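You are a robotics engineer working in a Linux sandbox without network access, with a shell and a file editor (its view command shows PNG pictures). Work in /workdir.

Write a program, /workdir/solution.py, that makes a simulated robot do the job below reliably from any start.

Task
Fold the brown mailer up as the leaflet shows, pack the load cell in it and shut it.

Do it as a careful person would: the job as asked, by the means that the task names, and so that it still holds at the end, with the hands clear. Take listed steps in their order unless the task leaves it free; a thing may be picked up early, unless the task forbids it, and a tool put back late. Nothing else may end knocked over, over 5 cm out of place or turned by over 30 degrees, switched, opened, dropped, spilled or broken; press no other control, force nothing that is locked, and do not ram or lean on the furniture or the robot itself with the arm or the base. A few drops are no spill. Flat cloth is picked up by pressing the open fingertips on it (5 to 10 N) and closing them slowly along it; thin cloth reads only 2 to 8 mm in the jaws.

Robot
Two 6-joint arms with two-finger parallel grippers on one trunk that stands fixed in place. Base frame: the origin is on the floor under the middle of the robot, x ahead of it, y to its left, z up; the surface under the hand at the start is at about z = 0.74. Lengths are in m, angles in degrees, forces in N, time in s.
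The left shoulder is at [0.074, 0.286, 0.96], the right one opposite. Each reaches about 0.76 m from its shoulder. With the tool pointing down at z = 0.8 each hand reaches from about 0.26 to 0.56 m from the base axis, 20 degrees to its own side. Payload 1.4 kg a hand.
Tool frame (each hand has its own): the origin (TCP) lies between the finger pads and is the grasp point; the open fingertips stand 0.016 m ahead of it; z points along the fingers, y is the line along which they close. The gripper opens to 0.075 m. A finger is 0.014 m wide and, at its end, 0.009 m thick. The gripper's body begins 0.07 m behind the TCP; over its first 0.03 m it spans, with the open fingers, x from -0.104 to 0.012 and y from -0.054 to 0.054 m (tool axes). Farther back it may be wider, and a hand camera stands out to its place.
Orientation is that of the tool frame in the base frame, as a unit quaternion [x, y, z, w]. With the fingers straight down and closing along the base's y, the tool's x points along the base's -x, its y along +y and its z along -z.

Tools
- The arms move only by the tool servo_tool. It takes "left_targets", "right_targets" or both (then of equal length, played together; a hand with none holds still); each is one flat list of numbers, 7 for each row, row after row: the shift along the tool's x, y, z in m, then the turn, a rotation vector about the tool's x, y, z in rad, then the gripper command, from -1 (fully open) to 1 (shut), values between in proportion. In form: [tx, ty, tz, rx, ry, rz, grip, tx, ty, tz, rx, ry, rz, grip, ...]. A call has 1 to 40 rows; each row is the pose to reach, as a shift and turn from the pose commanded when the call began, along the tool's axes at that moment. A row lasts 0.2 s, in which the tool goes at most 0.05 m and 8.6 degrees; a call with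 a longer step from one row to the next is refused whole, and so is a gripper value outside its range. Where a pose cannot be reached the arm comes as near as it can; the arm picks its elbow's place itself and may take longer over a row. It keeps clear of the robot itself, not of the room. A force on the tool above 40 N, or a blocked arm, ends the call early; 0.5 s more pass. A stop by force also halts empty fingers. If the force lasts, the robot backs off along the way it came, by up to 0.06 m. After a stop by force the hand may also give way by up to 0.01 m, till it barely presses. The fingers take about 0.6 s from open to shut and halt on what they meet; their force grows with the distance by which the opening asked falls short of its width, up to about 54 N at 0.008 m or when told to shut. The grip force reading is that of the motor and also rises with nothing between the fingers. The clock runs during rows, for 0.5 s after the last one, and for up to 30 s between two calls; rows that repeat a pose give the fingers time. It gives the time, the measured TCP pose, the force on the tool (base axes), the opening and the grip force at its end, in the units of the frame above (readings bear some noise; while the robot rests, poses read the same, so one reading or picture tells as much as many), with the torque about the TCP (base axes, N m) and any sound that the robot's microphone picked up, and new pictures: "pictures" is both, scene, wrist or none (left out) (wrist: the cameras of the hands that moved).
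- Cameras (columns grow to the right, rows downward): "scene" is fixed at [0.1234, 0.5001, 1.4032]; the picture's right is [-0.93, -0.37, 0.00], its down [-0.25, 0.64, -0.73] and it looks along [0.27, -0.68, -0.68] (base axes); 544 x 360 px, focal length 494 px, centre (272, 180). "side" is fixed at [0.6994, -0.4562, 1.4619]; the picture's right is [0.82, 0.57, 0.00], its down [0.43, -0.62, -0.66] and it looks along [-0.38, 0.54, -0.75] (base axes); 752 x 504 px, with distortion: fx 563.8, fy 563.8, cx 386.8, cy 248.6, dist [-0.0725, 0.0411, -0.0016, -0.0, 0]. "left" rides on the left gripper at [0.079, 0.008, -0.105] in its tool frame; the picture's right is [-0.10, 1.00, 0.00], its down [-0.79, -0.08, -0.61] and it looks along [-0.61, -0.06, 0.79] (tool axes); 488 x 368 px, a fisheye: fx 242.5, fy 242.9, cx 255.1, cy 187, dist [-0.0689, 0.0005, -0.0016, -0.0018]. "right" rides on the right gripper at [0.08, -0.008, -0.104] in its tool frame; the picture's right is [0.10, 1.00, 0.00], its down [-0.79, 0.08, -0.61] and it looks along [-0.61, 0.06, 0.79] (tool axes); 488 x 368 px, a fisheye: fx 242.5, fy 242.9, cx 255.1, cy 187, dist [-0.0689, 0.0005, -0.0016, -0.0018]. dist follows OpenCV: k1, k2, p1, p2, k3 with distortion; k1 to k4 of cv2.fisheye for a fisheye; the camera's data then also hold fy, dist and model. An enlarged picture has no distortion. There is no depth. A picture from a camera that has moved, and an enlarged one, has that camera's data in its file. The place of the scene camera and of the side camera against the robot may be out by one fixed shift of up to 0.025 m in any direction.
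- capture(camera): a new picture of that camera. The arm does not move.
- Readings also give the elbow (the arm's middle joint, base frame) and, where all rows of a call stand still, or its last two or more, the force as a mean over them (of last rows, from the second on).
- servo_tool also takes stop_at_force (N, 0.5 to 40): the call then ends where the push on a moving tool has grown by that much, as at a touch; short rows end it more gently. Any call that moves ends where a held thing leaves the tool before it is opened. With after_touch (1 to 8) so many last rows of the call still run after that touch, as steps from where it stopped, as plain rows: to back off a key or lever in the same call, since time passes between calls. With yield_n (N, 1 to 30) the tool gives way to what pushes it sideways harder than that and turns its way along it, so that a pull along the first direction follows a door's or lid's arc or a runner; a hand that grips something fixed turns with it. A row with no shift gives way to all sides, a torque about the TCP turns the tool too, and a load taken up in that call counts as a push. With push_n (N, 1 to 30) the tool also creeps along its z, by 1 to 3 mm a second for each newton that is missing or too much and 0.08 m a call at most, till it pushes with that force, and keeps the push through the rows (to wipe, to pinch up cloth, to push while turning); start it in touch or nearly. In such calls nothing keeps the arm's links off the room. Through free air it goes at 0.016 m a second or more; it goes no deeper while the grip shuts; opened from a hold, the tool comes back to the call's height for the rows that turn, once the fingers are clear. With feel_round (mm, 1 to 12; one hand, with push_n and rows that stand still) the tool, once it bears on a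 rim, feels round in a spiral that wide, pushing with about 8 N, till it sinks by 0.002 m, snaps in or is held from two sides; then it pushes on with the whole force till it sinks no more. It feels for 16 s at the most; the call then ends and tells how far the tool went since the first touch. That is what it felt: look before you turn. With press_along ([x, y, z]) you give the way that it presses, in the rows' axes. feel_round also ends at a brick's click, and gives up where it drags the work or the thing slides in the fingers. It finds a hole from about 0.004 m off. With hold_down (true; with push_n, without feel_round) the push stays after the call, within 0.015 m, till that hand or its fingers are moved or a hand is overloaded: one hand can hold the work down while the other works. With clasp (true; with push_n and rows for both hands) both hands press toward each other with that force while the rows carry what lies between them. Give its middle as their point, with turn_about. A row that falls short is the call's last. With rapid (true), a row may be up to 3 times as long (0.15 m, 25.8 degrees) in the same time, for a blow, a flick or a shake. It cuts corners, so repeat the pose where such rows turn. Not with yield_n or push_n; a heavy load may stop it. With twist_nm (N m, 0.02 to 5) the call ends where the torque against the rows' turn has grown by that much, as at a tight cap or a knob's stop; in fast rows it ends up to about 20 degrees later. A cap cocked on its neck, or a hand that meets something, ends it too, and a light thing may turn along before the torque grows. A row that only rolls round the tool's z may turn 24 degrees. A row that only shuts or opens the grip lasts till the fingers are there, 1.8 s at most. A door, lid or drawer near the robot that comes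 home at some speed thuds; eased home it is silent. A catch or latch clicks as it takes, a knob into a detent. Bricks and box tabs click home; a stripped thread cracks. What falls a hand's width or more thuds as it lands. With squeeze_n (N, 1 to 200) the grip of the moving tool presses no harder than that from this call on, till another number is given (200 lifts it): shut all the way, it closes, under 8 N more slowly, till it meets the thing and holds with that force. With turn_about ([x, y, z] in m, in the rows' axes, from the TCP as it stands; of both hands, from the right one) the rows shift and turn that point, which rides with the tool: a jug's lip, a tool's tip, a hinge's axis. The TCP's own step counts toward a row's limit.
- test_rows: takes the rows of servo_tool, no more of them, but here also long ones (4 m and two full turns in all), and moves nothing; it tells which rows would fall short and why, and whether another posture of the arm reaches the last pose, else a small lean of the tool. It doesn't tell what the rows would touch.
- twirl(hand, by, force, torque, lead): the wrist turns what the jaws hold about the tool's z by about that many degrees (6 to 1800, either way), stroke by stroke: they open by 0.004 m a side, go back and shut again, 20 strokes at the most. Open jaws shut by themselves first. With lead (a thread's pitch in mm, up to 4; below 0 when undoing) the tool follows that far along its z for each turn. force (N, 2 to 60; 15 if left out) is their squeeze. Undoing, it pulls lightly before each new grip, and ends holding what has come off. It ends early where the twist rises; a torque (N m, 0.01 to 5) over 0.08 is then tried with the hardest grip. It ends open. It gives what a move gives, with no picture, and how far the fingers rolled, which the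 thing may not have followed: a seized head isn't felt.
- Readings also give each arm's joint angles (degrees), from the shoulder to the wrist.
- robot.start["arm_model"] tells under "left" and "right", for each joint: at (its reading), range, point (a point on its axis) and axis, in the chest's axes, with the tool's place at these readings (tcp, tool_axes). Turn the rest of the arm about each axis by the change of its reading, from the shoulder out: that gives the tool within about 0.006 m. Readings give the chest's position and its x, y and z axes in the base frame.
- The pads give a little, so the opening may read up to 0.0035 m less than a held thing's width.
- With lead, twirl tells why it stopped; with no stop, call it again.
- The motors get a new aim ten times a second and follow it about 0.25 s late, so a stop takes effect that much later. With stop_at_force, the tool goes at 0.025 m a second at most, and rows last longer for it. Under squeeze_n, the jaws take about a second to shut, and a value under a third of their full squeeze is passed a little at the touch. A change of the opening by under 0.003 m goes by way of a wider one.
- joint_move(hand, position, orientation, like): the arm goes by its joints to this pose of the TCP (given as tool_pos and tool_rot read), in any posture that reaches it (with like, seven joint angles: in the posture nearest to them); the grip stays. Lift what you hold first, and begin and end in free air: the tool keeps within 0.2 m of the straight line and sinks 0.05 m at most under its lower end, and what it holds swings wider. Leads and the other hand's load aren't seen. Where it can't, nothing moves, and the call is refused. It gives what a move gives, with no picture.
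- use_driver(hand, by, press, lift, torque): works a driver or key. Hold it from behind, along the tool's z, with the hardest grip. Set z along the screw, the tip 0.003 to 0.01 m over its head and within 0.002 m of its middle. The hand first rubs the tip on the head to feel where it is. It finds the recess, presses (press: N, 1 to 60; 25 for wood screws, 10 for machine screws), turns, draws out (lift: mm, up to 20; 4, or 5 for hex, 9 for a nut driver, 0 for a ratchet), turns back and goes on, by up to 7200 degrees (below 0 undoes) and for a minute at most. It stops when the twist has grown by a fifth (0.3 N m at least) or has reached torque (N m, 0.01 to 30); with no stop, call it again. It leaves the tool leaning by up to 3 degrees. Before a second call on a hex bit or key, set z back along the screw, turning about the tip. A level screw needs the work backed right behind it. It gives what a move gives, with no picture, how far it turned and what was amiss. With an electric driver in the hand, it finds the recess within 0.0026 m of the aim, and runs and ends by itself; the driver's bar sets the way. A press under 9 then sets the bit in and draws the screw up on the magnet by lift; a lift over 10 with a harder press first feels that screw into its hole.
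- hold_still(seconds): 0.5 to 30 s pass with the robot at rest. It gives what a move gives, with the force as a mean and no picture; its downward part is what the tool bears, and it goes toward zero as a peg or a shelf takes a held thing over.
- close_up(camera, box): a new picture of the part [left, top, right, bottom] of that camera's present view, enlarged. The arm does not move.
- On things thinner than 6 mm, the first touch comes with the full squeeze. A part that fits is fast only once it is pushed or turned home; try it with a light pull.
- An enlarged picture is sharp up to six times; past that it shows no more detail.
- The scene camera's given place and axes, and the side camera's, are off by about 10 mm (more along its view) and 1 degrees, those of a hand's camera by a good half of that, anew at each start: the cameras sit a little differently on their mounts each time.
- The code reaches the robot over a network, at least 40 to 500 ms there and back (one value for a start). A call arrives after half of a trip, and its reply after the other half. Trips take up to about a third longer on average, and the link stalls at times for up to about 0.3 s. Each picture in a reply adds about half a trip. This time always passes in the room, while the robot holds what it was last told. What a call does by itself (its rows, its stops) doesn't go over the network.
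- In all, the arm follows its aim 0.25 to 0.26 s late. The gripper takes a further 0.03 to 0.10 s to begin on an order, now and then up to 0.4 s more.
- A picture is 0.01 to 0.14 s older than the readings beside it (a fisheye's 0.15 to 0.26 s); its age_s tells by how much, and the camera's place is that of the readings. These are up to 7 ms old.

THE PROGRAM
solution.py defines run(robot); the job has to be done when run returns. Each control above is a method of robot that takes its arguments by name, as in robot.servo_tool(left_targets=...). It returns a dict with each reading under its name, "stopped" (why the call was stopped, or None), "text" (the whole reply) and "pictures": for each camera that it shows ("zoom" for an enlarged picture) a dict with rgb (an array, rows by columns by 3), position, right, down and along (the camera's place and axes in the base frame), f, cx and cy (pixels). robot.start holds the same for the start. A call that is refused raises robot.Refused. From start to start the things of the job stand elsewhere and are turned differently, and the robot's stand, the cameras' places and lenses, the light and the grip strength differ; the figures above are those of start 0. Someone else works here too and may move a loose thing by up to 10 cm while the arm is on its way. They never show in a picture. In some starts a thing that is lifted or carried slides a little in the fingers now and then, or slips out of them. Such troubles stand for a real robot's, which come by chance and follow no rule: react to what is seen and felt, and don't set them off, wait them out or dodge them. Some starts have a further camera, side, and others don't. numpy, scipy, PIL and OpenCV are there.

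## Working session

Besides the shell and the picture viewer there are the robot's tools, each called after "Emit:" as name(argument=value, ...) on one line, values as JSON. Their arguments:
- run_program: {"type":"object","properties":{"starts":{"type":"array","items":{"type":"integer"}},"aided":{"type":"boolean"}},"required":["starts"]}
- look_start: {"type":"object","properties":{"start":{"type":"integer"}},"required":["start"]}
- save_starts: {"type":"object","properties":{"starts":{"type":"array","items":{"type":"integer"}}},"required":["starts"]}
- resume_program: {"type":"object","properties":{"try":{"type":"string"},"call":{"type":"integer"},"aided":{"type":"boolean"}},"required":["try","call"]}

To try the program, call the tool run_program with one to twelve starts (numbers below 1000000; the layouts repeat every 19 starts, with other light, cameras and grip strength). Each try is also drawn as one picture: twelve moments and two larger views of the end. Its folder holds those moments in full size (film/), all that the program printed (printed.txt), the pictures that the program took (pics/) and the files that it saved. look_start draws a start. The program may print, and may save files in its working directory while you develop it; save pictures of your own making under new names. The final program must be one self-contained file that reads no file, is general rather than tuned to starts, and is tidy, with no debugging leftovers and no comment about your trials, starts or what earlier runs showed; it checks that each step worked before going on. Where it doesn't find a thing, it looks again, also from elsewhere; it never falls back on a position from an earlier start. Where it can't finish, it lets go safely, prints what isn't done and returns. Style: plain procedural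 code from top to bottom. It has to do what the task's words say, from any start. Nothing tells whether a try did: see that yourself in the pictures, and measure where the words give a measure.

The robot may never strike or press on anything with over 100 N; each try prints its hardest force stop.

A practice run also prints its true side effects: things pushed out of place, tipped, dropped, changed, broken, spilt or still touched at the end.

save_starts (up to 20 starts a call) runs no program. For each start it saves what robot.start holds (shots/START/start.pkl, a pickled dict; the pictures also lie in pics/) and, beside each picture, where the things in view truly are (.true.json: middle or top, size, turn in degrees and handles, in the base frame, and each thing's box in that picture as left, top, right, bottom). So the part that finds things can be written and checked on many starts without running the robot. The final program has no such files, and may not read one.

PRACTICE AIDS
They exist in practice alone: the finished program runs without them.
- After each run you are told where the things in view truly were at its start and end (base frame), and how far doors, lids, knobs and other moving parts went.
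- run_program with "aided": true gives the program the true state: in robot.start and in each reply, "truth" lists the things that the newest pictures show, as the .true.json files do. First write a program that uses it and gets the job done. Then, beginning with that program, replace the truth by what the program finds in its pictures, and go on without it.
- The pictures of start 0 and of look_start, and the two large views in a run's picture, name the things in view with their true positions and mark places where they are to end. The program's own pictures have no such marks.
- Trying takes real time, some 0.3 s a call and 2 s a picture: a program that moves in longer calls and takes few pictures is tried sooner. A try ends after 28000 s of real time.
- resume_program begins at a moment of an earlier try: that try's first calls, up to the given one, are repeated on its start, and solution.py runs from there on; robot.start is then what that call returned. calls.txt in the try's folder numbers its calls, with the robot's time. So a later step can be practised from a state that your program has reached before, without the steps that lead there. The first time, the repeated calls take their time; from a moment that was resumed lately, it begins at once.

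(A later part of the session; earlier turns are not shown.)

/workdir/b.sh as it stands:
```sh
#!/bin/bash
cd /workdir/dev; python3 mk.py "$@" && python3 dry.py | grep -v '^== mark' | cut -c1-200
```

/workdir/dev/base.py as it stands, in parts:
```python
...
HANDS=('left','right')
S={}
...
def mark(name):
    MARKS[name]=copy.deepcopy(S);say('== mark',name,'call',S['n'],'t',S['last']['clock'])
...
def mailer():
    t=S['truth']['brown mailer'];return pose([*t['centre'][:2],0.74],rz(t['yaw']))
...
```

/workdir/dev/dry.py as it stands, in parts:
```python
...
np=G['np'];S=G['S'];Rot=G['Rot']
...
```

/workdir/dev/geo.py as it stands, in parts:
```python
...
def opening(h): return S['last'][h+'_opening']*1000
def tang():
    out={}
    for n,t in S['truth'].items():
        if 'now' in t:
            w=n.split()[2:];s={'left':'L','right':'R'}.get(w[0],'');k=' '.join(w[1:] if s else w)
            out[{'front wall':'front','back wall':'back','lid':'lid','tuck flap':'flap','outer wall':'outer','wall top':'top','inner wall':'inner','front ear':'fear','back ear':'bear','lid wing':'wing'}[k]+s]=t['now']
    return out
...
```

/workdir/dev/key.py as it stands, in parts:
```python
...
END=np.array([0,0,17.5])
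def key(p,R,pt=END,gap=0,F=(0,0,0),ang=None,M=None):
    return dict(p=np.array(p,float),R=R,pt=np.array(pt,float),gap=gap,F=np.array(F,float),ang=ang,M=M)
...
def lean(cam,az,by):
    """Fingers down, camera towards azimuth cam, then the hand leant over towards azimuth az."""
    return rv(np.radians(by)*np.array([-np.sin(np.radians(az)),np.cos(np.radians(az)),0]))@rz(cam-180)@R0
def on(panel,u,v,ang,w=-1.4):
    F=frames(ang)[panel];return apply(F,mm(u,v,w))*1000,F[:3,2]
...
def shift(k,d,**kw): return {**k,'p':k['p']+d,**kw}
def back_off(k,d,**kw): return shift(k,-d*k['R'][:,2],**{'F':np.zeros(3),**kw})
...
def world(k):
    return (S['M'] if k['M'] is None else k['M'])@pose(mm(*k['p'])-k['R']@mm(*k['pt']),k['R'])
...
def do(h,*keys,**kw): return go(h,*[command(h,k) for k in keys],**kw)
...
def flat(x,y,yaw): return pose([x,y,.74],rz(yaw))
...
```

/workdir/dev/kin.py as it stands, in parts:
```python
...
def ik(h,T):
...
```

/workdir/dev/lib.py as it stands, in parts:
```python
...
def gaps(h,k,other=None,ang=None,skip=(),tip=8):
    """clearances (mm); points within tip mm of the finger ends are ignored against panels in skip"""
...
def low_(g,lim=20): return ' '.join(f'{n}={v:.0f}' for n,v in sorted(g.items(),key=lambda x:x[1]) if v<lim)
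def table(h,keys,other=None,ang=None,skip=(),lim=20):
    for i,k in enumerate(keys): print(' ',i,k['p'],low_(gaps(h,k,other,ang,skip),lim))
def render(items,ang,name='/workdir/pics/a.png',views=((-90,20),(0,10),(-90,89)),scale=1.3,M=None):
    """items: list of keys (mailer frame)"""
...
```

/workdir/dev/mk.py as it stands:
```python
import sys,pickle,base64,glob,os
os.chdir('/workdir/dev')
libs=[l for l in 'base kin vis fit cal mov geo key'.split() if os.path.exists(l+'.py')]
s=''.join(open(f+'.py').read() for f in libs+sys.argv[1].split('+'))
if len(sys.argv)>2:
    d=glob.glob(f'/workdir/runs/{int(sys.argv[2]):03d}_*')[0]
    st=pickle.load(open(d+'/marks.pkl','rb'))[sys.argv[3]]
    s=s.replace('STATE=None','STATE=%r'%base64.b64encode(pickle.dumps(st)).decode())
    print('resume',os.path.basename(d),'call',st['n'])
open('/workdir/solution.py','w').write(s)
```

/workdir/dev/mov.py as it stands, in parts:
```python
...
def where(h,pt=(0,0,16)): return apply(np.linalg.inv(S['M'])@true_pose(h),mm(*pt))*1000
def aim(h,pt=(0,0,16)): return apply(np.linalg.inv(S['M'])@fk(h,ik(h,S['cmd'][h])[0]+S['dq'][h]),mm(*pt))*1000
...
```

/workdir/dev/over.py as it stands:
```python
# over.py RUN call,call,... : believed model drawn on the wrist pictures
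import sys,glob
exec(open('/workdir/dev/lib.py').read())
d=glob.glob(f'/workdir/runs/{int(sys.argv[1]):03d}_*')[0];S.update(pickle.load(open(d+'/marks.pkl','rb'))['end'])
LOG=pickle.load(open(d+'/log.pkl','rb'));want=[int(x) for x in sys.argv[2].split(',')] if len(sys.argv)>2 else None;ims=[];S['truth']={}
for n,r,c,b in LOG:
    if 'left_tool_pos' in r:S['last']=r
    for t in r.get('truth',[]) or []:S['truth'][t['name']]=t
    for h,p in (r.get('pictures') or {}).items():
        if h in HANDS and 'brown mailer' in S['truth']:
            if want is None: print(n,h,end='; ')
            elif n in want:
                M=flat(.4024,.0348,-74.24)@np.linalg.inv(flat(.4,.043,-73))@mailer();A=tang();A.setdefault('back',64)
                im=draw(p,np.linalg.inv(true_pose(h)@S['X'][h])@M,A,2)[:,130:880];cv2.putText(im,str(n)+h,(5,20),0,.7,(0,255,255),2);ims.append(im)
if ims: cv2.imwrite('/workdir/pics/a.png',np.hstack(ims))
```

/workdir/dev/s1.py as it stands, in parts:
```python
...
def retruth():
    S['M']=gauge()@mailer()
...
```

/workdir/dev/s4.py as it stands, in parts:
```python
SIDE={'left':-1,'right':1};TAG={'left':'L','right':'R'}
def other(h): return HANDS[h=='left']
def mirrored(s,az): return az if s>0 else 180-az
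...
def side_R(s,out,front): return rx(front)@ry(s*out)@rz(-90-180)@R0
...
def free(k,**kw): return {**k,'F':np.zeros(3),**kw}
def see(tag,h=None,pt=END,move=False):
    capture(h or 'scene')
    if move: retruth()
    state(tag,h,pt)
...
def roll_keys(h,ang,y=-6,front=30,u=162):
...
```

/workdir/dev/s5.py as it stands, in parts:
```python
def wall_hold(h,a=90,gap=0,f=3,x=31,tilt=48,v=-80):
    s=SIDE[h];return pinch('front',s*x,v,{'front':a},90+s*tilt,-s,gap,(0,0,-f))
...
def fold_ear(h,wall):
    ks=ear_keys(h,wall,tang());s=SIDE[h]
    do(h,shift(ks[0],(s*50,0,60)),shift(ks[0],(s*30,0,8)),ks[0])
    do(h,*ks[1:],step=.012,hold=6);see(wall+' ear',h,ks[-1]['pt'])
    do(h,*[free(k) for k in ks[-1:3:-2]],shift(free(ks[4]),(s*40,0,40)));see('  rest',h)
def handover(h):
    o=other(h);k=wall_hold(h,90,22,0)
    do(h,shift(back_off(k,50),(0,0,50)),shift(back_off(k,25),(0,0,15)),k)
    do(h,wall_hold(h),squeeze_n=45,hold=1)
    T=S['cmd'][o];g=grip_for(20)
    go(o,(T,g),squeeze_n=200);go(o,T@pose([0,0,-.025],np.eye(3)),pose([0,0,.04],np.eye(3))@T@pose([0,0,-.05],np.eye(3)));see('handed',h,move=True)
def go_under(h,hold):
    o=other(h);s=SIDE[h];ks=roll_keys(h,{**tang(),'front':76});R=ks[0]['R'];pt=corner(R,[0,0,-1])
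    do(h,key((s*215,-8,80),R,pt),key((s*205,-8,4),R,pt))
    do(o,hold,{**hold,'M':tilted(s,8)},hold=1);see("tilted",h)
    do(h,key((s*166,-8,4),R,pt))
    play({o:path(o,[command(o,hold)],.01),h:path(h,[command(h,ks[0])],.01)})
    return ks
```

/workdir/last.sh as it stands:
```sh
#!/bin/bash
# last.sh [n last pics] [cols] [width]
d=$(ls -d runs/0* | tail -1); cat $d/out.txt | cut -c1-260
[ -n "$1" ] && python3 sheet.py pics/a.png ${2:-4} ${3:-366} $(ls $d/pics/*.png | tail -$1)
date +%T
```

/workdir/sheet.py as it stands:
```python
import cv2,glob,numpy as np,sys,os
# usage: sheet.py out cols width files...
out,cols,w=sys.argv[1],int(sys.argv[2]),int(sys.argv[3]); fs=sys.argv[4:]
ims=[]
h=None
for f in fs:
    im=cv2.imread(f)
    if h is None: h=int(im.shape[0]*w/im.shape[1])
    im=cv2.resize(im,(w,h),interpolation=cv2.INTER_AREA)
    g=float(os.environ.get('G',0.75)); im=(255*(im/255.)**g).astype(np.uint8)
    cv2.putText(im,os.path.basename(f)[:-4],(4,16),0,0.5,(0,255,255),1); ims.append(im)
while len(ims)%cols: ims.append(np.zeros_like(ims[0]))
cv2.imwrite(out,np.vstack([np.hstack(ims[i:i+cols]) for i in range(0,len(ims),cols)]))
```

```bash
cd /workdir/dev; python3 - <<'E'
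s=open('s5.py').read()
a=s.index('def handover');b=s.index('def go_under')
s=s[:a]+'''def let_go(h,k):
    k=free(k);do(h,k,hold=1);k={**k,'gap':22};do(h,k,squeeze_n=200);do(h,back_off(k,25),shift(back_off(k,50),(0,0,40)))
def handover(h):
    o=other(h);k=wall_hold(h,90,22,0)
    do(h,shift(back_off(k,50),(0,0,50)),shift(back_off(k,25),(0,0,15)),k,hold=1)
    do(h,{**k,'gap':0},squeeze_n=45,hold=1);see('both',h)
    let_go(o,S['held']);S['held']={**wall_hold(h),'M':S['M']};do(h,S['held']);see('handed',h,move=True)
def side_pinch(h,out,gap,z=12,f=0,x=76,y=-4,front=30):
    s=SIDE[h];return key((s*x,y,z),side_R(s,out,front),(0,s*np.sign(side_R(s,0,front)[0,1])*gap/2,17.5),gap,(0,0,-f))
def pull_back(h,b,l=0,off=0,f=0):
    s=SIDE[h];R=lean(mirrored(s,0),mirrored(s,-40),45);sg=np.sign(R[1,1])
    p,n=on('flap',s*36,205,{'back':b,'lid':l},-1.4-off);return key(p,R,(0,sg*37,17.5),74,f*n,{'back':b,'lid':l})
'''+s[b:]
open('s5.py','w').write(s)
E
cat > e16.py <<'E'
def main():
    S['held']={**wall_hold('right',x=35,tilt=45,v=-74),'M':S['M']};retruth()
    fold_ear('left','back');fold_ear('left','front')
    handover('left')
    fold_ear('right','back');fold_ear('right','front');mark('ears')
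    ks=go_under('right',wall_hold('left',87))
    do('right',*ks[1:4],step=.015,hold=1);do('left',S['held'],hold=1)
    do('right',ks[4],hold=2);see('outer up','right',move=True)
    do('right',*[free(k) for k in ks[3:1:-1]],back_off(ks[2],40),shift(back_off(ks[2],40),(0,0,60)));see('outer rest','right')
    handover('right');mark('hand3')
    h='left';ks=go_under(h,wall_hold('right',87))
    do(h,*ks[1:4],step=.015,hold=1);do('right',S['held'],hold=1);see('up',h,move=True)
    do(h,*ks[4:9],step=.008,hold=1);see('over',h);mark('over')
    P=lambda *a,**k:side_pinch(h,*a,**k)
    do(h,P(28,46,12,2),P(15,42,12,2),P(5,38,12,1),step=.008,turn=4,hold=2);see('down %.1f'%opening(h),h)
    do(h,P(0,10,12,0,74.6),step=.004,hold=1,squeeze_n=8);see('shut %.1f'%opening(h),h);mark('shut')
    let_go('right',S['held']);see('free','right')
    b=tang()['back'];k=pull_back('right',b,0,10);do('right',shift(k,(80,0,20)),k)
    for b,l in ((65,0),(75,0),(83,0),(90,4),(90,12)):
        do('right',pull_back('right',b,l,f=1),step=.008,hold=1);see(str(b),'right')
    mark('pulled')
E
cd ..; ./b.sh s1+s3+s4+s5+e16 33 heldR
```

```text
resume 033_start10 call 87
DRY 131 {'hands': -18}
DRY 132 {'hands': -20}
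DRY 133 {'hands': -2}
DRY 134 {'hands': 5}
DRY 135 {'hands': 3}
DRY 136 {'hands': 1}
```

```bash
cd /workdir/dev; cat > a14.py <<'E'
exec(open('/workdir/dev/lib.py').read());[exec(open(f+'.py').read(),globals()) for f in('s3','s4','s5')]
S['dq']={h:np.zeros(6) for h in HANDS};S['M']=flat(.44,.08,-90)
A={'front':88,'back':58,'bearL':88,'fearL':88}
for front,x,tilt,v in ((30,35,45,-74),(30,31,48,-80),(15,31,48,-80),(20,36,50,-82)):
    print(front,x,tilt)
    ks=roll_keys('left',A,front=front)[6:9]+[{**side_pinch('left',*a,front=front),'ang':{**A,'outerL':90,'topL':90,'innerL':i}} for a,i in (((28,46),40),((15,42),50),((5,38),60),((0,10,12,0,74.6),90),((-12,10,12,0,74.6),90))]
    table('left',ks,wall_hold('right',x=x,tilt=tilt,v=v),skip=('innerL',),lim=10)
E
python3 a14.py | sed 's/\[.*\]//; s/innerL=[-0-9]*//;s/outerL=[-0-9]*//;s/topL=[-0-9]*//'
```

```text
30 35 45
  0    bearL=4 
  1   bearL=2 
  2   bearL=2  tipz=8 base=8
  3    fearL=3 tipz=5 base=6 front=8
  4   fearL=3  base=6 tipz=7 front=8 
  5   fearL=3  base=6  front=8 tipz=8 bearL=9
  6     fearL=2 base=6 front=8 tipz=8 bearL=8
  7    fearL=-1  base=2 tipz=5 hands=7 front=8 bearL=8
30 31 48
  0    bearL=4 
  1   bearL=2 
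  2   bearL=2  tipz=8 base=8
  3    fearL=3 tipz=5 base=6 front=8
  4   fearL=3  base=6 tipz=7 front=8 
  5   fearL=3  base=6  front=8 tipz=8 bearL=9
  6     fearL=2 base=6 front=8 tipz=8 bearL=8
  7    fearL=-1  base=2 hands=5 tipz=5 front=8 bearL=8
15 31 48
  0    bearL=5 fearL=6 
  1   bearL=3  fearL=6
  2    tipz=4 fearL=5 base=6 bearL=8 wingL=9
  3   fearL=3  tipz=7 base=8 bearL=10
  4   fearL=3  bearL=7 base=8 tipz=9 
  5   fearL=3  bearL=5  base=8 tipz=10
  6     fearL=2 bearL=2 base=8
  7   fearL=-1   bearL=1 base=4 tipz=7
20 36 50
  0    bearL=4  fearL=9
  1   bearL=2  fearL=9
  2    tipz=5 bearL=6 base=6 fearL=8
  3   fearL=3  tipz=6 base=7
  4   fearL=3  base=7 tipz=8 bearL=8 
  5   fearL=3  bearL=6 base=7  tipz=9
  6     fearL=2 bearL=5 base=7 tipz=10
  7   fearL=-1   base=4 bearL=4 tipz=6
```

```bash
cd /workdir/dev; cat > a14.py <<'E'
exec(open('/workdir/dev/lib.py').read());[exec(open(f+'.py').read(),globals()) for f in('s3','s4','s5')]
import itertools
S['dq']={h:np.zeros(6) for h in HANDS}
A={'front':88,'back':58,'bearL':88,'fearL':88,'outerL':90,'topL':90,'innerL':90,'outerR':42,'fearR':80,'bearR':80}
S['M']=flat(.44,.08,-90)
render([side_pinch('left',0,10,12,0,74.6),pull_back('right',75)],{**A,'back':75})
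res=[]
for cam,az,by,u,v in itertools.product((-30,0,30,60),(-60,-40,-20,0),(35,45,55,65),(36,50),(205,)):
    w={}
    for M in (flat(.43,.03,-90),flat(.43,.15,-90)):
      S['M']=M
      for b,l in ((57,0),(90,12)):
        R=lean(cam,az,by);sg=np.sign(R[1,1]);p,n=on('flap',u,v,{'back':b,'lid':l});k=key(p,R,(0,sg*37,17.5),74,0*n,{**A,'back':b,'lid':l})
        if ik('right',world(k))[1]<3: w['reach']=-9;break
        g=gaps('right',k,side_pinch('left',0,10,12,0,74.6),skip=('flap',));g['flap']+=12;g['reach']*=2
        for n,x in g.items():w[n]=min(w.get(n,99),x)
    res.append((min(w.values()),cam,az,by,u,v,w))
res.sort(key=lambda r:-r[0])
for r in res[:8]:print('  %.0f'%r[0],r[1:6],low_(r[6],r[0]+20))
E
python3 a14.py
```

```text
  14 (-30, -20, 55, 50, 205) flap=14 lid=18 hands=26 innerR=26 wingR=26
  14 (0, 0, 55, 50, 205) flap=14 lid=19 innerR=23 wingR=28
  14 (-30, -20, 65, 50, 205) flap=14 lid=17 innerR=21 wingR=26
  14 (-30, 0, 65, 50, 205) flap=14 lid=16 innerR=24 wingR=25
  14 (0, -20, 65, 50, 205) flap=14 lid=20 innerR=20 wingR=28 hands=31
  14 (0, 0, 65, 50, 205) flap=14 lid=19 innerR=20 wingR=27
  14 (30, 0, 65, 50, 205) flap=14 lid=19 innerR=20 wingR=26
  14 (30, 0, 55, 50, 205) flap=14 lid=21 innerR=22 wingR=28
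```

View /workdir/pics/a.png

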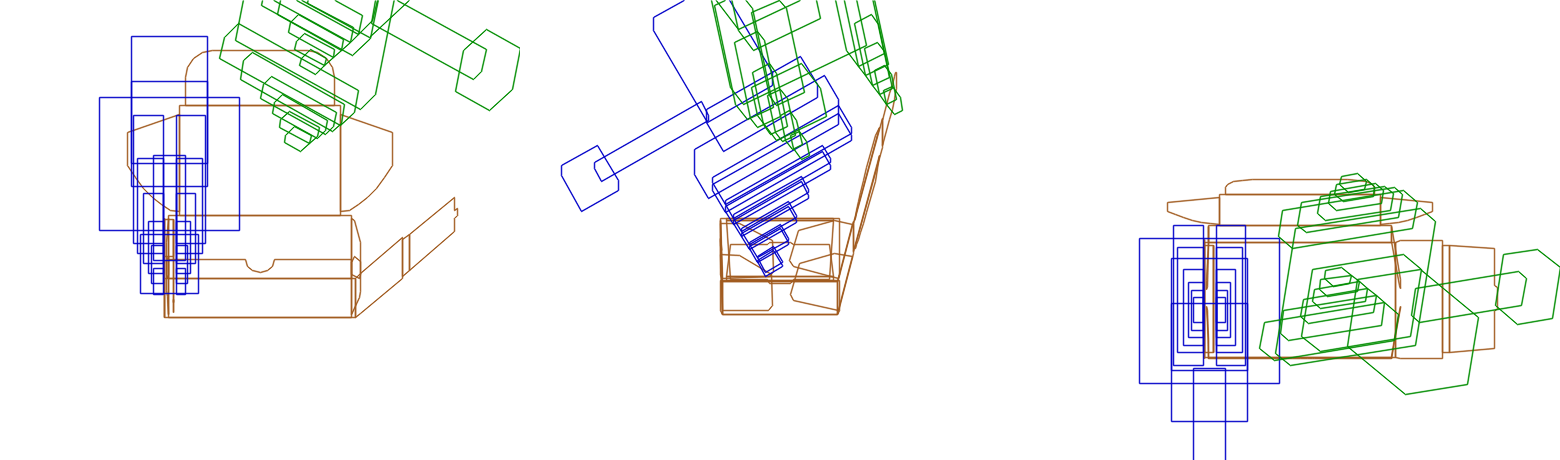

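```bash
cd /workdir/dev; sed -i 's/R=lean(mirrored(s,0),mirrored(s,-40),45);sg/R=lean(mirrored(s,0),mirrored(s,-15),60);sg/; s/on(.flap.,s\*36,205/on("flap",s*42,200/; s/def side_pinch(h,out,gap,z=12,f=0,x=76,y=-4,front=30)/def side_pinch(h,out,gap,z=14,f=0,x=76,y=1,front=38)/' s5.py; sed -i 's/P(28,46,12,2),P(15,42,12,2),P(5,38,12,1)/P(28,46,13,2,front=32,y=-3),P(15,42,13,2,front=35,y=-1),P(5,38,14,1)/; s/P(0,10,12,0,74.6)/P(0,0,14,0,71)/' e16.py; cd ..; ./b.sh s1+s3+s4+s5+e16 33 heldR
```

```text
resume 033_start10 call 87
```

```bash
cd /workdir/dev; sed -i 's/do(h,P(0,0,14,0,71),step=.004,hold=1,squeeze_n=8)/do(h,P(0,13,14,0,76),step=.004,hold=1);do(h,P(0,0,14,0,69.7),hold=1,squeeze_n=8)/' e16.py; cd ..; ./b.sh s1+s3+s4+s5+e16 33 heldR
```

```text
resume 033_start10 call 87
```

Emit:
resume_program(try="033_start10", call=87, aided=true)

```text
start 10: the program ran to its end; ended at 263 s after 47 calls; force stops 0; side effects: none; picture: runs/048_start10/film.png
truly, at the start (base frame, m): brown mailer middle [0.4, 0.043, 0.741], turned -73.0 degrees; load cell middle [0.547, -0.141, 0.758], turned 27.0 degrees; brown mailer inside top [0.404, 0.044, 0.743], turned -73.0 degrees; brown mailer left front ear middle [0.31, 0.108, 0.741], turned to -0.0 degrees (shut 90.0, open 0.0); red cable nut middle [0.435, -0.377, 0.897], turned -90.0 degrees; brown mailer left outer wall middle [0.371, 0.137, 0.741], turned to -0.0 degrees (shut 90.0, open 0.0); cable bushing middle [0.435, -0.377, 0.881], turned -90.0 degrees; brown mailer left wall top middle [0.363, 0.163, 0.741], turned to -0.0 degrees (shut 90.0, open 0.0); brown mailer front wall middle [0.335, 0.023, 0.741], turned to 0.0 degrees (shut 90.0, open 0.0); blue head plate middle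 [0.435, -0.377, 0.869], turned -90.0 degrees; brown mailer left inner wall middle [0.355, 0.189, 0.741], turned to -0.0 degrees (shut 90.0, open 0.0); rubber middle [0.435, -0.377, 0.855], turned -90.0 degrees; neck disc middle [0.435, -0.377, 0.842], turned -90.0 degrees; brown mailer left back ear middle [0.438, 0.148, 0.741], turned to 0.0 degrees (shut 90.0, open 0.0); rubber middle [0.435, -0.377, 0.83], turned -90.0 degrees; brown mailer back wall middle [0.466, 0.064, 0.741], turned to -0.0 degrees (shut 90.0, open 0.0)
truly, at the end (base frame, m): brown mailer middle [0.446, 0.144, 0.742], turned -90.0 degrees; load cell middle [0.552, -0.129, 0.758], turned 16.0 degrees; brown mailer inside top [0.45, 0.144, 0.743], turned -90.0 degrees; brown mailer right front ear middle [0.385, 0.055, 0.756], turned to 0.2 degrees (shut 90.0, open 0.0); brown mailer front wall middle [0.384, 0.144, 0.757], turned to 39.4 degrees (shut 90.0, open 0.0); brown mailer right outer wall middle [0.447, 0.046, 0.742], turned to -0.0 degrees (shut 90.0, open 0.0); brown mailer right wall top middle [0.447, 0.018, 0.742], turned to -0.0 degrees (shut 90.0, open 0.0); brown mailer left front ear middle [0.396, 0.217, 0.77], turned to 80.8 degrees (shut 90.0, open 0.0); brown mailer right back ear middle [0.505, 0.056, 0.76], turned to -1.5 degrees (shut 90.0, open 0.0); brown mailer right inner wall middle [0.448, -0.009, 0.741], turned to 0.0 degrees (shut 90.0, open 0.0); brown mailer back wall middle [0.504, 0.145, 0.762], turned to 55.0 degrees (shut 90.0, open 0.0); brown mailer left back ear middle [0.488, 0.217, 0.771], turned to 80.6 degrees (shut 90.0, open 0.0); brown mailer left outer wall middle [0.446, 0.242, 0.742], turned to 0.2 degrees (shut 90.0, open 0.0); brown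 mailer right lid wing middle [0.544, 0.066, 0.816], turned to 0.2 degrees (shut 90.0, open 0.0); brown mailer lid middle [0.543, 0.145, 0.816], turned to -0.3 degrees (shut 90.0, open 0.0); brown mailer left lid wing middle [0.542, 0.224, 0.817], turned to 0.8 degrees (shut 90.0, open 0.0)
truly, parts that move: brown mailer left front ear turns from 90 (shut) to 0 (open) degrees: -0 at the start, -0 to 149.2 on the way, 80.8 at the end; brown mailer left outer wall turns from 90 (shut) to 0 (open) degrees: -0 at the start, -0 to 0.3 on the way, 0.2 at the end; brown mailer left wall top turns from 90 (shut) to 0 (open) degrees: -0 at the start, -0 to -0 on the way, -0 at the end; brown mailer front wall turns from 90 (shut) to 0 (open) degrees: 0 at the start, 0 to 89.1 on the way, 39.4 at the end; brown mailer left inner wall turns from 90 (shut) to 0 (open) degrees: -0 at the start, -0 to -0 on the way, -0 at the end; brown mailer left back ear turns from 90 (shut) to 0 (open) degrees: 0 at the start, 0 to 148.9 on the way, 80.6 at the end; brown mailer back wall turns from 90 (shut) to 0 (open) degrees: -0 at the start, -0 to 64.1 on the way, 55 at the end; brown mailer right front ear turns from 90 (shut) to 0 (open) degrees: 0.2 at the start, 0.2 to 0.2 on the way, 0.2 at the end
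```

```bash
cd /workdir; ./last.sh 12
```

```text
back ear t 196.1 l [-46.8  48.3  34.9] F [ 1.9  2.1 -2.9] | front=86 bearL=149 back=57 | [0.444, 0.094, 0.742] -88.0 0
  rest t 198.1 l [-131.4   36.2   71.7] F [-0.8 -1.4  2.2] | front=86 bearL=81 back=57 | [0.444, 0.094, 0.742] -88.0 0
front ear t 206.4 l [-48.4 -37.7  16.4] F [ 1.1 -0.8  0.6] | fearL=149 front=86 bearL=81 back=57 | [0.444, 0.094, 0.742] -88.0 0
  rest t 208.4 l [-126.3  -29.4   54.8] F [-0.6 -0.1  1.5] | fearL=81 front=86 bearL=81 back=57 | [0.444, 0.093, 0.742] -88.0 0
both t 212.2 l [-26.3 -44.   52.4] F [ 2.9  1.7 -7. ] | fearL=81 front=86 bearL=81 back=57 | [0.446, 0.092, 0.741] -89.0 0
handed t 216.9 l [-30.8 -79.   31.9] F [ 0.2  0.3 -1.8] | fearL=81 front=39 bearL=81 back=58 | [0.473, 0.097, 0.748] -91.0 8
back ear t 226.0 r [43.2 53.2 39.2] F [-1.4  1.2 -2.4] | fearL=81 front=40 bearL=81 back=50 bearR=-5 | [0.446, 0.141, 0.747] -90.0 6
  rest t 228.0 r [130.8  42.2  74.4] F [ 1.1 -1.3  1.7] | fearL=81 front=40 bearL=81 back=54 | [0.444, 0.141, 0.741] -91.0 0
front ear t 236.0 r [ 46.1 -60.1  19.8] F [-0.7  0.1 -0.9] | fearL=81 front=40 bearL=81 back=55 | [0.448, 0.144, 0.741] -90.0 0
  rest t 238.0 r [128.4 -41.3  66.4] F [ 0.7 -0.3  0.9] | fearL=81 front=40 bearL=81 back=55 | [0.448, 0.144, 0.741] -90.0 0
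== mark ears call 115 t 238.0
tilted t 242.8 r [201.7  -2.2  15.6] F [-1.4  0.2 -1.3] | fearL=81 front=40 bearL=81 back=55 | [0.448, 0.144, 0.741] -90.0 0
outer up t 249.9 r [112.6  24.6  90.4] F [-1.3  0.6 -1.6] | fearL=81 front=40 bearL=81 back=55 | [0.448, 0.144, 0.741] -90.0 0
outer rest t 252.5 r [155.2 -20.1 148.8] F [ 1.2 -0.3  1.2] | fearL=81 front=40 bearL=81 back=55 | [0.448, 0.144, 0.741] -90.0 0
both t 258.1 r [ 31.4 -43.7  47.4] F [-3.  1. -4.] | fearL=81 front=40 bearL=81 back=55 | [0.448, 0.144, 0.741] -90.0 0
handed t 262.7 r [ 43.3 -49.9  21.4] F [-0.5  0.  -0.8] | fearL=81 front=39 bearL=81 back=55 | [0.446, 0.144, 0.742] -90.0 0
== mark hand3 call 134 t 262.7
  File "solution.py", line 33, in run
  File "solution.py", line 667, in main
  File "solution.py", line 652, in go_under
  File "solution.py", line 431, in do
  File "solution.py", line 429, in command
    if ik(h,C)[1]<0.5 or m<-5: raise RuntimeError(f'out of reach {h} {q} {k["p"]}')
RuntimeError: out of reach left [-26.4  66.9  51.8  92.   39.6 -40. ] [-215.   -8.   80.]
== mark end call 134 t 262.7
10:39:14
```

```bash
cd /workdir/dev; python3 over.py 48; python3 over.py 48 97,100
```

```text
90 left; 92 left; 95 left; 97 left; 100 left; 105 left; 108 right; 110 right; 113 right; 115 right; 118 right; 124 right; 126 right; 129 right; 134 right; 
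```

View /workdir/pics/a.png

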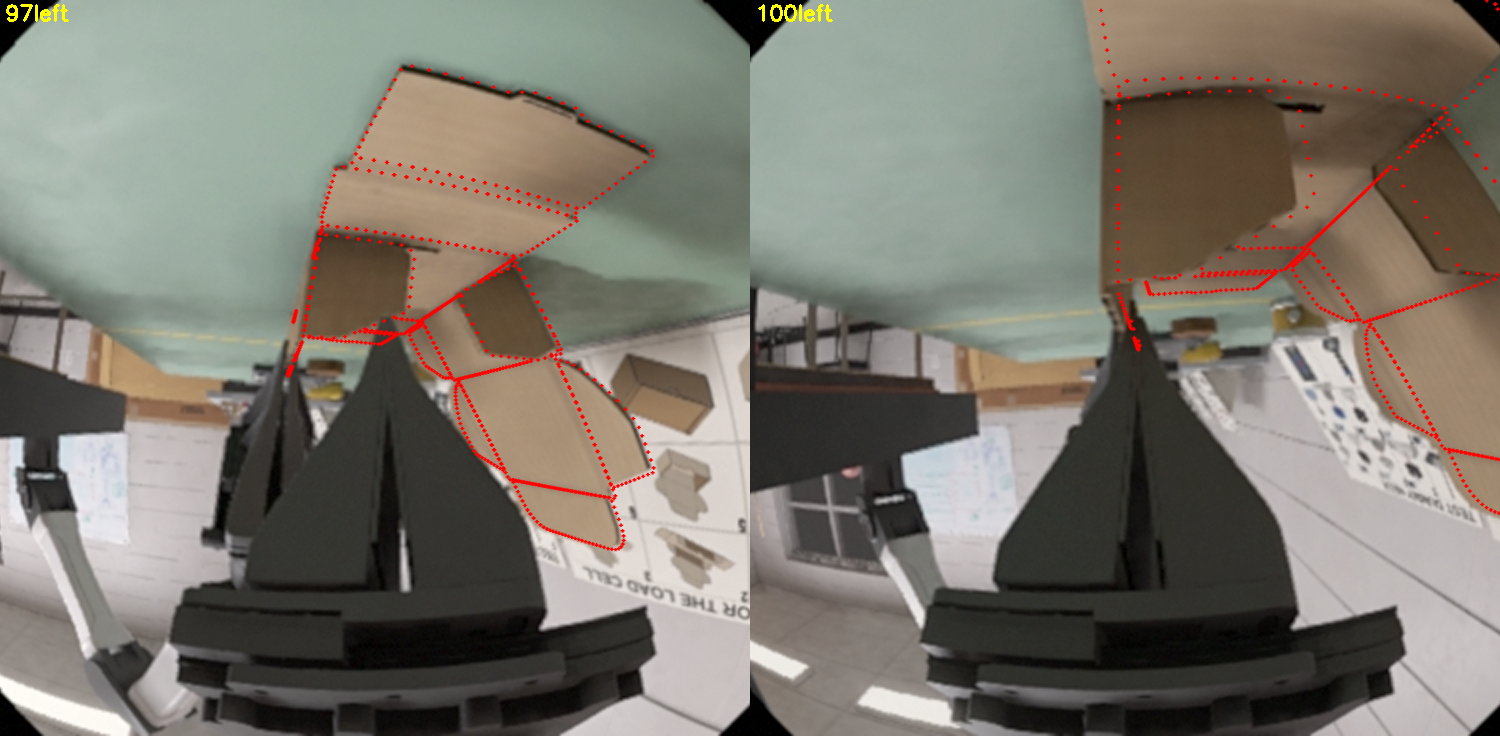

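```bash
cd /workdir/dev; cat > tr.py <<'E'
# tr.py RUN from to : tips in the true mailer frame
import sys,glob
exec(open('/workdir/dev/lib.py').read())
d=glob.glob(f'/workdir/runs/{int(sys.argv[1]):03d}_*')[0];S.update(pickle.load(open(d+'/marks.pkl','rb'))['end'])
for n,r,c,b in pickle.load(open(d+'/log.pkl','rb')):
    for t in r.get('truth',[]) or []:S['truth'][t['name']]=t
    if 'left_tool_pos' in r and int(sys.argv[2])<=n<=int(sys.argv[3]):
        S['last']=r;S['cmd']=c;S['M']=flat(.4024,.0348,-74.24)@np.linalg.inv(flat(.4,.043,-73))@mailer()
        print(n,r['clock'],*[f"{h[0]} aim {aim(h,END)} at {where(h,END)} o {opening(h):.1f} g {r[h+'_grip_force']:.0f}" for h in HANDS])
E
python3 tr.py 48 96 104
```

```text
96 208.4 l aim [-129.6  -25.8   57.9] at [-129.3  -27.3   54.8] o 0.0 g 42 r aim [ 39.  -70.7  16.6] at [ 27.7 -51.3  33.9] o 2.4 g 55
98 210.8 l aim [-33.9 -40.9  37.4] at [-30.1 -32.6  52.8] o 21.9 g 0 r aim [ 39.1 -69.7  16.6] at [ 28.  -50.2  33.6] o 2.4 g 55
99 212.2 l aim [-34.2 -44.5  37.4] at [-29.6 -44.4  52.4] o 0.0 g 1 r aim [ 39.2 -72.   16.6] at [ 28.6 -50.9  33.5] o 2.4 g 55
101 213.6 l aim [-34.9 -45.3  37.4] at [-29.8 -41.7  52.7] o 0.0 g 0 r aim [ 22.8 -48.9  31.4] at [ 27.6 -47.7  34.3] o 2.4 g 56
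102 214.6 l aim [-31.7 -70.5  37.4] at [-30.2 -69.2  43.5] o 0.0 g 0 r aim [ 26.  -72.2  31.4] at [ 30.2 -70.3  34. ] o 22.3 g 0
103 216.0 l aim [-31.7 -70.5  37.4] at [-30.2 -69.3  43.5] o 0.0 g 0 r aim [ 61.4 -70.8 106.8] at [ 62.3 -72.6 102.1] o 22.3 g 0
104 216.9 l aim [-33.4 -79.7  27.4] at [-30.8 -79.   31.9] o 0.0 g 0 r aim [ 65.8 -69.5 106.8] at [ 66.9 -71.  102.2] o 22.3 g 0
```

```bash
cd /workdir/dev; python3 - <<'E'
s=open('s5.py').read()
s=s.replace("""k=wall_hold(h,90,22,0)
    do(h,shift(back_off(k,50),(0,0,50)),shift(back_off(k,25),(0,0,15)),k,hold=1)
    do(h,{**k,'gap':0},squeeze_n=45,hold=1);see('both',h)""","""k=wall_hold(h,88,0,0);w=shift(k,(0,-3,0),gap=30)
    do(h,shift(back_off(w,50),(0,0,50)),shift(back_off(w,20),(0,0,15)),hold=1);do(h,w,step=.008,hold=1)
    do(h,k,squeeze_n=45,hold=1);see('both %.1f'%opening(h),h);assert opening(h)>1""")
open('s5.py','w').write(s)
E
cd ..; ./b.sh s1+s3+s4+s5+e16 33 heldR
```

```text
resume 033_start10 call 87
  File "solution.py", line 33, in run
  File "solution.py", line 660, in main
  File "solution.py", line 643, in handover
AssertionError
```

Emit:
resume_program(try="033_start10", call=87, aided=true)

```text
start 10: the program ran to its end; ended at 302 s after 80 calls; force stops 0; side effects: cell box lid is still touched; cell box flap is still touched; cell box left dust is still touched; cell box left side is still touched; cell box left inner is still touched; picture: runs/049_start10/film.png
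truly, at the start (base frame, m): brown mailer middle [0.4, 0.043, 0.741], turned -73.0 degrees; load cell middle [0.547, -0.141, 0.758], turned 27.0 degrees; brown mailer inside top [0.404, 0.044, 0.743], turned -73.0 degrees; brown mailer left front ear middle [0.31, 0.108, 0.741], turned to -0.0 degrees (shut 90.0, open 0.0); red cable nut middle [0.435, -0.377, 0.897], turned -90.0 degrees; brown mailer left outer wall middle [0.371, 0.137, 0.741], turned to -0.0 degrees (shut 90.0, open 0.0); cable bushing middle [0.435, -0.377, 0.881], turned -90.0 degrees; brown mailer left wall top middle [0.363, 0.163, 0.741], turned to -0.0 degrees (shut 90.0, open 0.0); brown mailer front wall middle [0.335, 0.023, 0.741], turned to 0.0 degrees (shut 90.0, open 0.0); blue head plate middle [0.435, -0.377, 0.869], turned -90.0 degrees; brown mailer left inner wall middle [0.355, 0.189, 0.741], turned to -0.0 degrees (shut 90.0, open 0.0); rubber middle [0.435, -0.377, 0.855], turned -90.0 degrees; neck disc middle [0.435, -0.377, 0.842], turned -90.0 degrees; brown mailer left back ear middle [0.438, 0.148, 0.741], turned to 0.0 degrees (shut 90.0, open 0.0); rubber middle [0.435, -0.377, 0.83], turned -90.0 degrees; brown mailer back wall middle [0.466, 0.064, 0.741], turned to -0.0 degrees (shut 90.0, open 0.0)
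truly, at the end (base frame, m): brown mailer middle [0.456, 0.096, 0.741], turned -87.0 degrees; load cell middle [0.554, -0.117, 0.758], turned 14.0 degrees; brown mailer inside top [0.46, 0.096, 0.743], turned -87.0 degrees; brown mailer left inner wall middle [0.452, 0.163, 0.769], turned to 109.8 degrees (shut 90.0, open 0.0); brown mailer left outer wall middle [0.452, 0.169, 0.766], turned to 90.0 degrees (shut 90.0, open 0.0); brown mailer left front ear middle [0.42, 0.164, 0.768], turned to 89.5 degrees (shut 90.0, open 0.0); brown mailer left wall top middle [0.452, 0.166, 0.792], turned to 70.4 degrees (shut 90.0, open 0.0); brown mailer left back ear middle [0.478, 0.167, 0.765], turned to 89.4 degrees (shut 90.0, open 0.0); brown mailer tuck flap middle [0.486, 0.098, 0.895], turned to 6.6 degrees (shut 90.0, open 0.0); brown mailer right lid wing middle [0.501, 0.019, 0.833], turned to 0.1 degrees (shut 90.0, open 0.0); brown mailer front wall middle [0.406, 0.093, 0.765], turned to 75.5 degrees (shut 90.0, open 0.0); brown mailer left lid wing middle [0.491, 0.177, 0.833], turned to 0.8 degrees (shut 90.0, open 0.0); brown mailer back wall middle [0.5, 0.098, 0.766], turned to 88.4 degrees (shut 90.0, open 0.0); brown mailer lid middle [0.496, 0.098, 0.833], turned to 8.4 degrees (shut 90.0, open 0.0); brown mailer right inner wall middle [0.463, -0.036, 0.795], turned to 1.3 degrees (shut 90.0, open 0.0); brown mailer right front ear middle [0.428, 0.021, 0.768], turned to 79.9 degrees (shut 90.0, open 0.0)
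truly, parts that move: brown mailer left front ear turns from 90 (shut) to 0 (open) degrees: -0 at the start, -0 to 149.5 on the way, 89.5 at the end; brown mailer left outer wall turns from 90 (shut) to 0 (open) degrees: -0 at the start, -0 to 90 on the way, 90 at the end; brown mailer left wall top turns from 90 (shut) to 0 (open) degrees: -0 at the start, -0 to 97 on the way, 70.4 at the end; brown mailer front wall turns from 90 (shut) to 0 (open) degrees: 0 at the start, 0 to 88.6 on the way, 75.5 at the end; brown mailer left inner wall turns from 90 (shut) to 0 (open) degrees: -0 at the start, -0 to 109.8 on the way, 109.8 at the end; brown mailer left back ear turns from 90 (shut) to 0 (open) degrees: 0 at the start, 0 to 149 on the way, 89.4 at the end; brown mailer back wall turns from 90 (shut) to 0 (open) degrees: -0 at the start, -0 to 88.4 on the way, 88.4 at the end; brown mailer right front ear turns from 90 (shut) to 0 (open) degrees: 0.2 at the start, 0.2 to 146.8 on the way, 79.9 at the end
```

```bash
cd /workdir; ./last.sh 12 | tail -n +5
```

```text
both 2.5 t 213.7 l [-30.9 -49.   38.4] F [ 0.5  0.7 -1.2] | fearL=81 front=86 bearL=81 back=57 | [0.445, 0.093, 0.742] -89.0 0
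handed t 218.3 l [-33.8 -48.   38.2] F [ 0.4 -0.2 -3.4] | fearL=81 front=89 bearL=81 back=58 | [0.45, 0.094, 0.742] -88.0 0
back ear t 227.3 r [48.7 50.5 33.9] F [-2.4  1.9 -2.7] | fearL=81 front=88 bearL=81 back=59 bearR=156 | [0.45, 0.094, 0.742] -87.0 0
  rest t 229.3 r [130.2  42.7  74.9] F [ 1.  -1.2  1.7] | fearL=81 front=88 bearL=81 back=59 bearR=85 | [0.45, 0.094, 0.742] -88.0 0
front ear t 237.2 r [ 50.5 -32.8  17. ] F [-1.8 -1.1 -0.4] | fearL=81 front=88 bearL=81 back=59 fearR=147 bearR=85 | [0.451, 0.095, 0.742] -88.0 0
  rest t 239.2 r [125.8 -26.6  55.5] F [ 0.7 -0.4  1. ] | fearL=81 front=88 bearL=81 back=59 fearR=80 bearR=85 | [0.451, 0.095, 0.742] -88.0 0
== mark ears call 116 t 239.2
tilted t 244.1 r [201.3  -2.7  14.5] F [-1.   0.2 -1. ] | fearL=81 outerL=7 front=87 bearL=81 back=59 fearR=80 bearR=85 | [0.452, 0.095, 0.75] -87.0 7
outer up t 251.2 r [71.4 -6.2 83.5] F [-2.2  1.1 -1.3] | fearL=81 front=88 bearL=81 back=59 outerR=90 fearR=90 bearR=90 topR=10 innerR=8 | [0.452, 0.095, 0.742] -87.0 0
outer rest t 253.8 r [155.3 -19.5 149.1] F [ 1.  -0.4  1.1] | fearL=81 front=88 bearL=81 back=59 outerR=44 fearR=83 bearR=85 | [0.452, 0.095, 0.742] -87.0 0
both 2.4 t 260.3 r [ 31.8 -46.2  39.3] F [-1.   0.5 -1.2] | fearL=81 front=88 bearL=81 back=59 outerR=44 fearR=83 bearR=85 | [0.453, 0.095, 0.742] -87.0 0
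handed t 264.8 r [ 33.  -48.5  38.2] F [-0.2 -0.2 -3. ] | fearL=81 front=88 bearL=80 back=60 outerR=42 fearR=82 bearR=85 | [0.456, 0.098, 0.742] -86.0 0
== mark hand3 call 136 t 264.8
tilted t 270.2 l [-202.6   -4.5   11.8] F [ 0.9  0.2 -0.5] | fearL=81 front=87 bearL=80 back=60 outerR=42 fearR=80 bearR=85 | [0.456, 0.098, 0.751] -85.0 7
up t 276.2 l [-93.5  -7.2  80.6] F [0.6 0.2 0.6] | fearL=87 outerL=74 topL=6 front=88 innerL=5 bearL=80 back=60 outerR=41 fearR=82 bearR=85 | [0.456, 0.099, 0.741] -86.0 0
over t 280.4 l [-60.6   2.8  24. ] F [ 0.3  1.1 -4.6] | fearL=89 outerL=88 topL=97 front=88 innerL=26 bearL=88 back=60 outerR=41 fearR=81 bearR=85 | [0.456, 0.098, 0.741] -86.0 0
== mark over call 146 t 280.4
down 37.7 t 283.6 l [-56.1  -4.2  14.5] F [-0.2  1.2 -2.3] | fearL=89 outerL=88 topL=96 front=88 innerL=47 bearL=89 back=60 outerR=41 fearR=82 bearR=85 | [0.456, 0.098, 0.741] -86.0 0
STOP stopped in row 4 (left hand): the held thing left the tool; the commanded pose is now the measured one
shut 8.8 t 287.3 l [-68.8   0.4  14.7] F [-0.1  0.7 -1. ] | fearL=89 outerL=90 topL=71 front=88 innerL=110 bearL=89 back=60 outerR=41 fearR=82 bearR=85 | [0.457, 0.097, 0.742] -86.0 0
== mark shut call 152 t 287.3
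free t 291.0 r [ 72.2 -50.8 105.4] F [0.5 0.1 1.4] | fearL=89 outerL=90 topL=71 front=77 innerL=110 bearL=89 back=60 outerR=41 fearR=80 bearR=85 | [0.457, 0.097, 0.742] -86.0 0
65 t 295.4 r [ 38.9  78.  133.4] F [-0.1 -1.   0.5] | fearL=89 outerL=90 topL=71 front=76 innerL=110 bearL=89 back=66 outerR=41 fearR=80 bearR=85 lid=2 | [0.458, 0.098, 0.742] -86.0 0
75 t 297.2 r [ 38.   50.7 141.5] F [ 0.3 -1.1  0.5] | fearL=89 outerL=90 topL=71 front=76 innerL=110 bearL=89 back=75 outerR=41 fearR=80 bearR=85 lid=4 | [0.458, 0.098, 0.742] -86.0 0
83 t 298.8 r [ 38.6  30.6 143.9] F [ 0.7 -1.6  1.1] | fearL=89 outerL=90 topL=71 front=76 innerL=110 bearL=89 back=75 outerR=41 fearR=80 bearR=85 lid=12 flap=3 | [0.458, 0.098, 0.742] -86.0 0
90 t 300.6 r [ 38.1   2.  144.2] F [ 0.7 -1.3  1. ] | fearL=89 outerL=90 topL=70 front=76 innerL=110 bearL=89 back=88 outerR=41 fearR=80 bearR=85 lid=8 flap=3 | [0.458, 0.098, 0.742] -86.0 0
90 t 302.0 r [ 40.2  -4.8 143.1] F [ 1.6 -3.   1.7] | fearL=90 outerL=90 topL=70 front=76 innerL=110 bearL=89 back=88 outerR=41 fearR=80 bearR=85 lid=8 flap=7 | [0.456, 0.096, 0.741] -87.0 0
== mark pulled call 167 t 302.0
== mark end call 167 t 302.0
10:46:01
```

```bash
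cd /workdir/dev; cat > e17.py <<'E'
def seat(h):
    s=SIDE[h];p=where(h);p[0]=s*69.7
    P=lambda out,f=0:key(p,side_R(s,out,38),END,0,(0,0,-f))
    do(h,P(0,4),hold=2,squeeze_n=10);see('pressed %.1f'%opening(h),h)
    do(h,P(-12,4),turn=3,hold=2);see('seated %.1f'%opening(h),h)
    do(h,P(0,4),turn=3,hold=1);see('straight %.1f'%opening(h),h)
    return P
def main():
    S['only']='outerL topL innerL front back outerR topR innerR lid flap fearR bearR'.split()
    h='left';retruth();P=seat(h)
    k=pull_back('right',80,0,10);do('right',k,step=.01);do('right',shift(k,(80,0,20)));see('free','right',move=True);mark('oneside')
E
cd ..; ./b.sh s1+s3+s4+s5+e17 49 pulled
```

```text
resume 049_start10 call 167
```

Emit:
resume_program(try="049_start10", call=167, aided=true)

```text
start 10: the program ran to its end; ended at 311 s after 9 calls; force stops 0; side effects: cell box left side is still touched; cell box left inner is still touched; picture: runs/050_start10/film.png
truly, at the start (base frame, m): brown mailer middle [0.4, 0.043, 0.741], turned -73.0 degrees; load cell middle [0.547, -0.141, 0.758], turned 27.0 degrees; brown mailer inside top [0.404, 0.044, 0.743], turned -73.0 degrees; brown mailer left front ear middle [0.31, 0.108, 0.741], turned to -0.0 degrees (shut 90.0, open 0.0); red cable nut middle [0.435, -0.377, 0.897], turned -90.0 degrees; brown mailer left outer wall middle [0.371, 0.137, 0.741], turned to -0.0 degrees (shut 90.0, open 0.0); cable bushing middle [0.435, -0.377, 0.881], turned -90.0 degrees; brown mailer left wall top middle [0.363, 0.163, 0.741], turned to -0.0 degrees (shut 90.0, open 0.0); brown mailer front wall middle [0.335, 0.023, 0.741], turned to 0.0 degrees (shut 90.0, open 0.0); blue head plate middle [0.435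, -0.377, 0.869], turned -90.0 degrees; brown mailer left inner wall middle [0.355, 0.189, 0.741], turned to -0.0 degrees (shut 90.0, open 0.0); rubber middle [0.435, -0.377, 0.855], turned -90.0 degrees; neck disc middle [0.435, -0.377, 0.842], turned -90.0 degrees; brown mailer left back ear middle [0.438, 0.148, 0.741], turned to 0.0 degrees (shut 90.0, open 0.0); rubber middle [0.435, -0.377, 0.83], turned -90.0 degrees; brown mailer back wall middle [0.466, 0.064, 0.741], turned to -0.0 degrees (shut 90.0, open 0.0)
truly, at the end (base frame, m): brown mailer middle [0.453, 0.087, 0.742], turned -87.0 degrees; load cell middle [0.552, -0.114, 0.758], turned 19.0 degrees; brown mailer inside top [0.457, 0.087, 0.743], turned -87.0 degrees; brown mailer left inner wall middle [0.45, 0.154, 0.769], turned to 105.5 degrees (shut 90.0, open 0.0); brown mailer left outer wall middle [0.45, 0.161, 0.766], turned to 89.8 degrees (shut 90.0, open 0.0); brown mailer left wall top middle [0.45, 0.157, 0.791], turned to 74.8 degrees (shut 90.0, open 0.0); brown mailer left front ear middle [0.409, 0.156, 0.771], turned to 89.3 degrees (shut 90.0, open 0.0); brown mailer left back ear middle [0.476, 0.159, 0.765], turned to 89.4 degrees (shut 90.0, open 0.0); brown mailer front wall middle [0.396, 0.085, 0.762], turned to 56.0 degrees (shut 90.0, open 0.0); brown mailer left lid wing middle [0.493, 0.169, 0.833], turned to 0.3 degrees (shut 90.0, open 0.0); brown mailer right lid wing middle [0.5, 0.011, 0.834], turned to 0.1 degrees (shut 90.0, open 0.0); brown mailer back wall middle [0.498, 0.089, 0.766], turned to 89.2 degrees (shut 90.0, open 0.0); brown mailer lid middle [0.496, 0.09, 0.833], turned to 2.7 degrees (shut 90.0, open 0.0); brown mailer tuck flap middle [0.494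, 0.09, 0.896], turned to 1.5 degrees (shut 90.0, open 0.0); brown mailer right inner wall middle [0.459, -0.045, 0.796], turned to 1.3 degrees (shut 90.0, open 0.0); brown mailer right wall top middle [0.458, -0.025, 0.777], turned to 1.2 degrees (shut 90.0, open 0.0)
truly, parts that move: brown mailer left front ear turns from 90 (shut) to 0 (open) degrees: -0 at the start, -0 to 149 on the way, 89.3 at the end; brown mailer left outer wall turns from 90 (shut) to 0 (open) degrees: -0 at the start, -0 to 90.5 on the way, 89.8 at the end; brown mailer left wall top turns from 90 (shut) to 0 (open) degrees: -0 at the start, -0 to 96.8 on the way, 74.8 at the end; brown mailer front wall turns from 90 (shut) to 0 (open) degrees: 0 at the start, 0 to 89 on the way, 56 at the end; brown mailer left inner wall turns from 90 (shut) to 0 (open) degrees: -0 at the start, -0 to 106.7 on the way, 105.5 at the end; brown mailer left back ear turns from 90 (shut) to 0 (open) degrees: 0 at the start, 0 to 149 on the way, 89.4 at the end; brown mailer back wall turns from 90 (shut) to 0 (open) degrees: -0 at the start, -0 to 89.3 on the way, 89.2 at the end; brown mailer right front ear turns from 90 (shut) to 0 (open) degrees: 0.2 at the start, 0.2 to 146.5 on the way, 79.6 at the end
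```

```bash
cd /workdir; ./last.sh 4
```

```text
pressed 8.7 t 303.5 l [-69.4  -2.2  14.1] F [-0.2 -1.  -2.5] | outerL=89.8 topL=74.5 front=75.1 innerL=105.8 back=88.3 outerR=41.2 fearR=79.6 bearR=84.9 lid=9.4 flap=6.1 | [0.456, 0.095, 0.742] -87.0 0
seated 9.5 t 305.5 l [-55.6  -4.9  17.9] F [-2.7  1.7 -6. ] | outerL=90.5 topL=77.2 front=73.8 innerL=103.3 back=88.5 outerR=41.2 fearR=79.6 bearR=84.9 lid=9.6 flap=7.8 | [0.462, 0.081, 0.743] -80.0 2
straight 9.0 t 307.3 l [-63.8  -3.8  13.7] F [-0.8 -0.8 -2.4] | outerL=89.8 topL=74.9 front=56.0 innerL=105.4 back=89.2 outerR=41.2 fearR=79.6 bearR=84.9 lid=7.1 flap=2.9 | [0.453, 0.087, 0.742] -87.0 0
free t 310.8 r [106.6  51.9 161.5] F [ 1.8 -1.2  1.4] | outerL=89.8 topL=74.8 front=56.0 innerL=105.5 back=89.2 outerR=41.2 fearR=79.6 bearR=85.3 lid=2.7 | [0.453, 0.087, 0.742] -87.0 0
== mark oneside call 176 t 310.8
== mark end call 176 t 310.8
10:51:38
```

```bash
cd /workdir/dev; cat >> s5.py <<'E'
def take_front(h,a):
    k={**wall_hold(h,a,0,0),'R':wall_hold(h,max(a+6,65))['R']};w={**k,'gap':30}
    do(h,shift(back_off(w,50),(0,0,50)),shift(back_off(w,20),(0,0,15)),hold=1);do(h,w,step=.008,hold=1)
    do(h,k,squeeze_n=45,hold=1);see('took %.1f'%opening(h),h)
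    S['held']={**wall_hold(h,91),'M':S['M']};do(h,S['held'],step=.008,turn=4,hold=2);see('up',h)
E
cat > e17.py <<'E'
def main():
    S['only']='outerL topL innerL front back outerR topR innerR'.split()
    h='left';retruth()
    k=pull_back('right',80,0,10);do('right',k,step=.01);do('right',shift(k,(80,0,20)));see('free','right',move=True)
    take_front('right',tang()['front']);mark('ready')
    s=SIDE[h];p=where(h);p[0]=s*69.7
    P=lambda out,f=0:key(p,side_R(s,out,38),END,0,(0,0,-f))
    for f in (4,8,12,16,20):
        do(h,P(0,f),step=.01,hold=2);see('pressed %d %.1f'%(f,opening(h)),h)
    do(h,P(0,2),step=.01,hold=2);see('eased',h);mark('oneside')
E
cd ..; ./b.sh s1+s3+s4+s5+e17 49 pulled
```

```text
resume 049_start10 call 167
DRY 174 {'ltable': 3}
DRY 175 {'ltable': -8}
DRY 176 {'ltable': -17}
DRY 177 {'ltable': -25}
```

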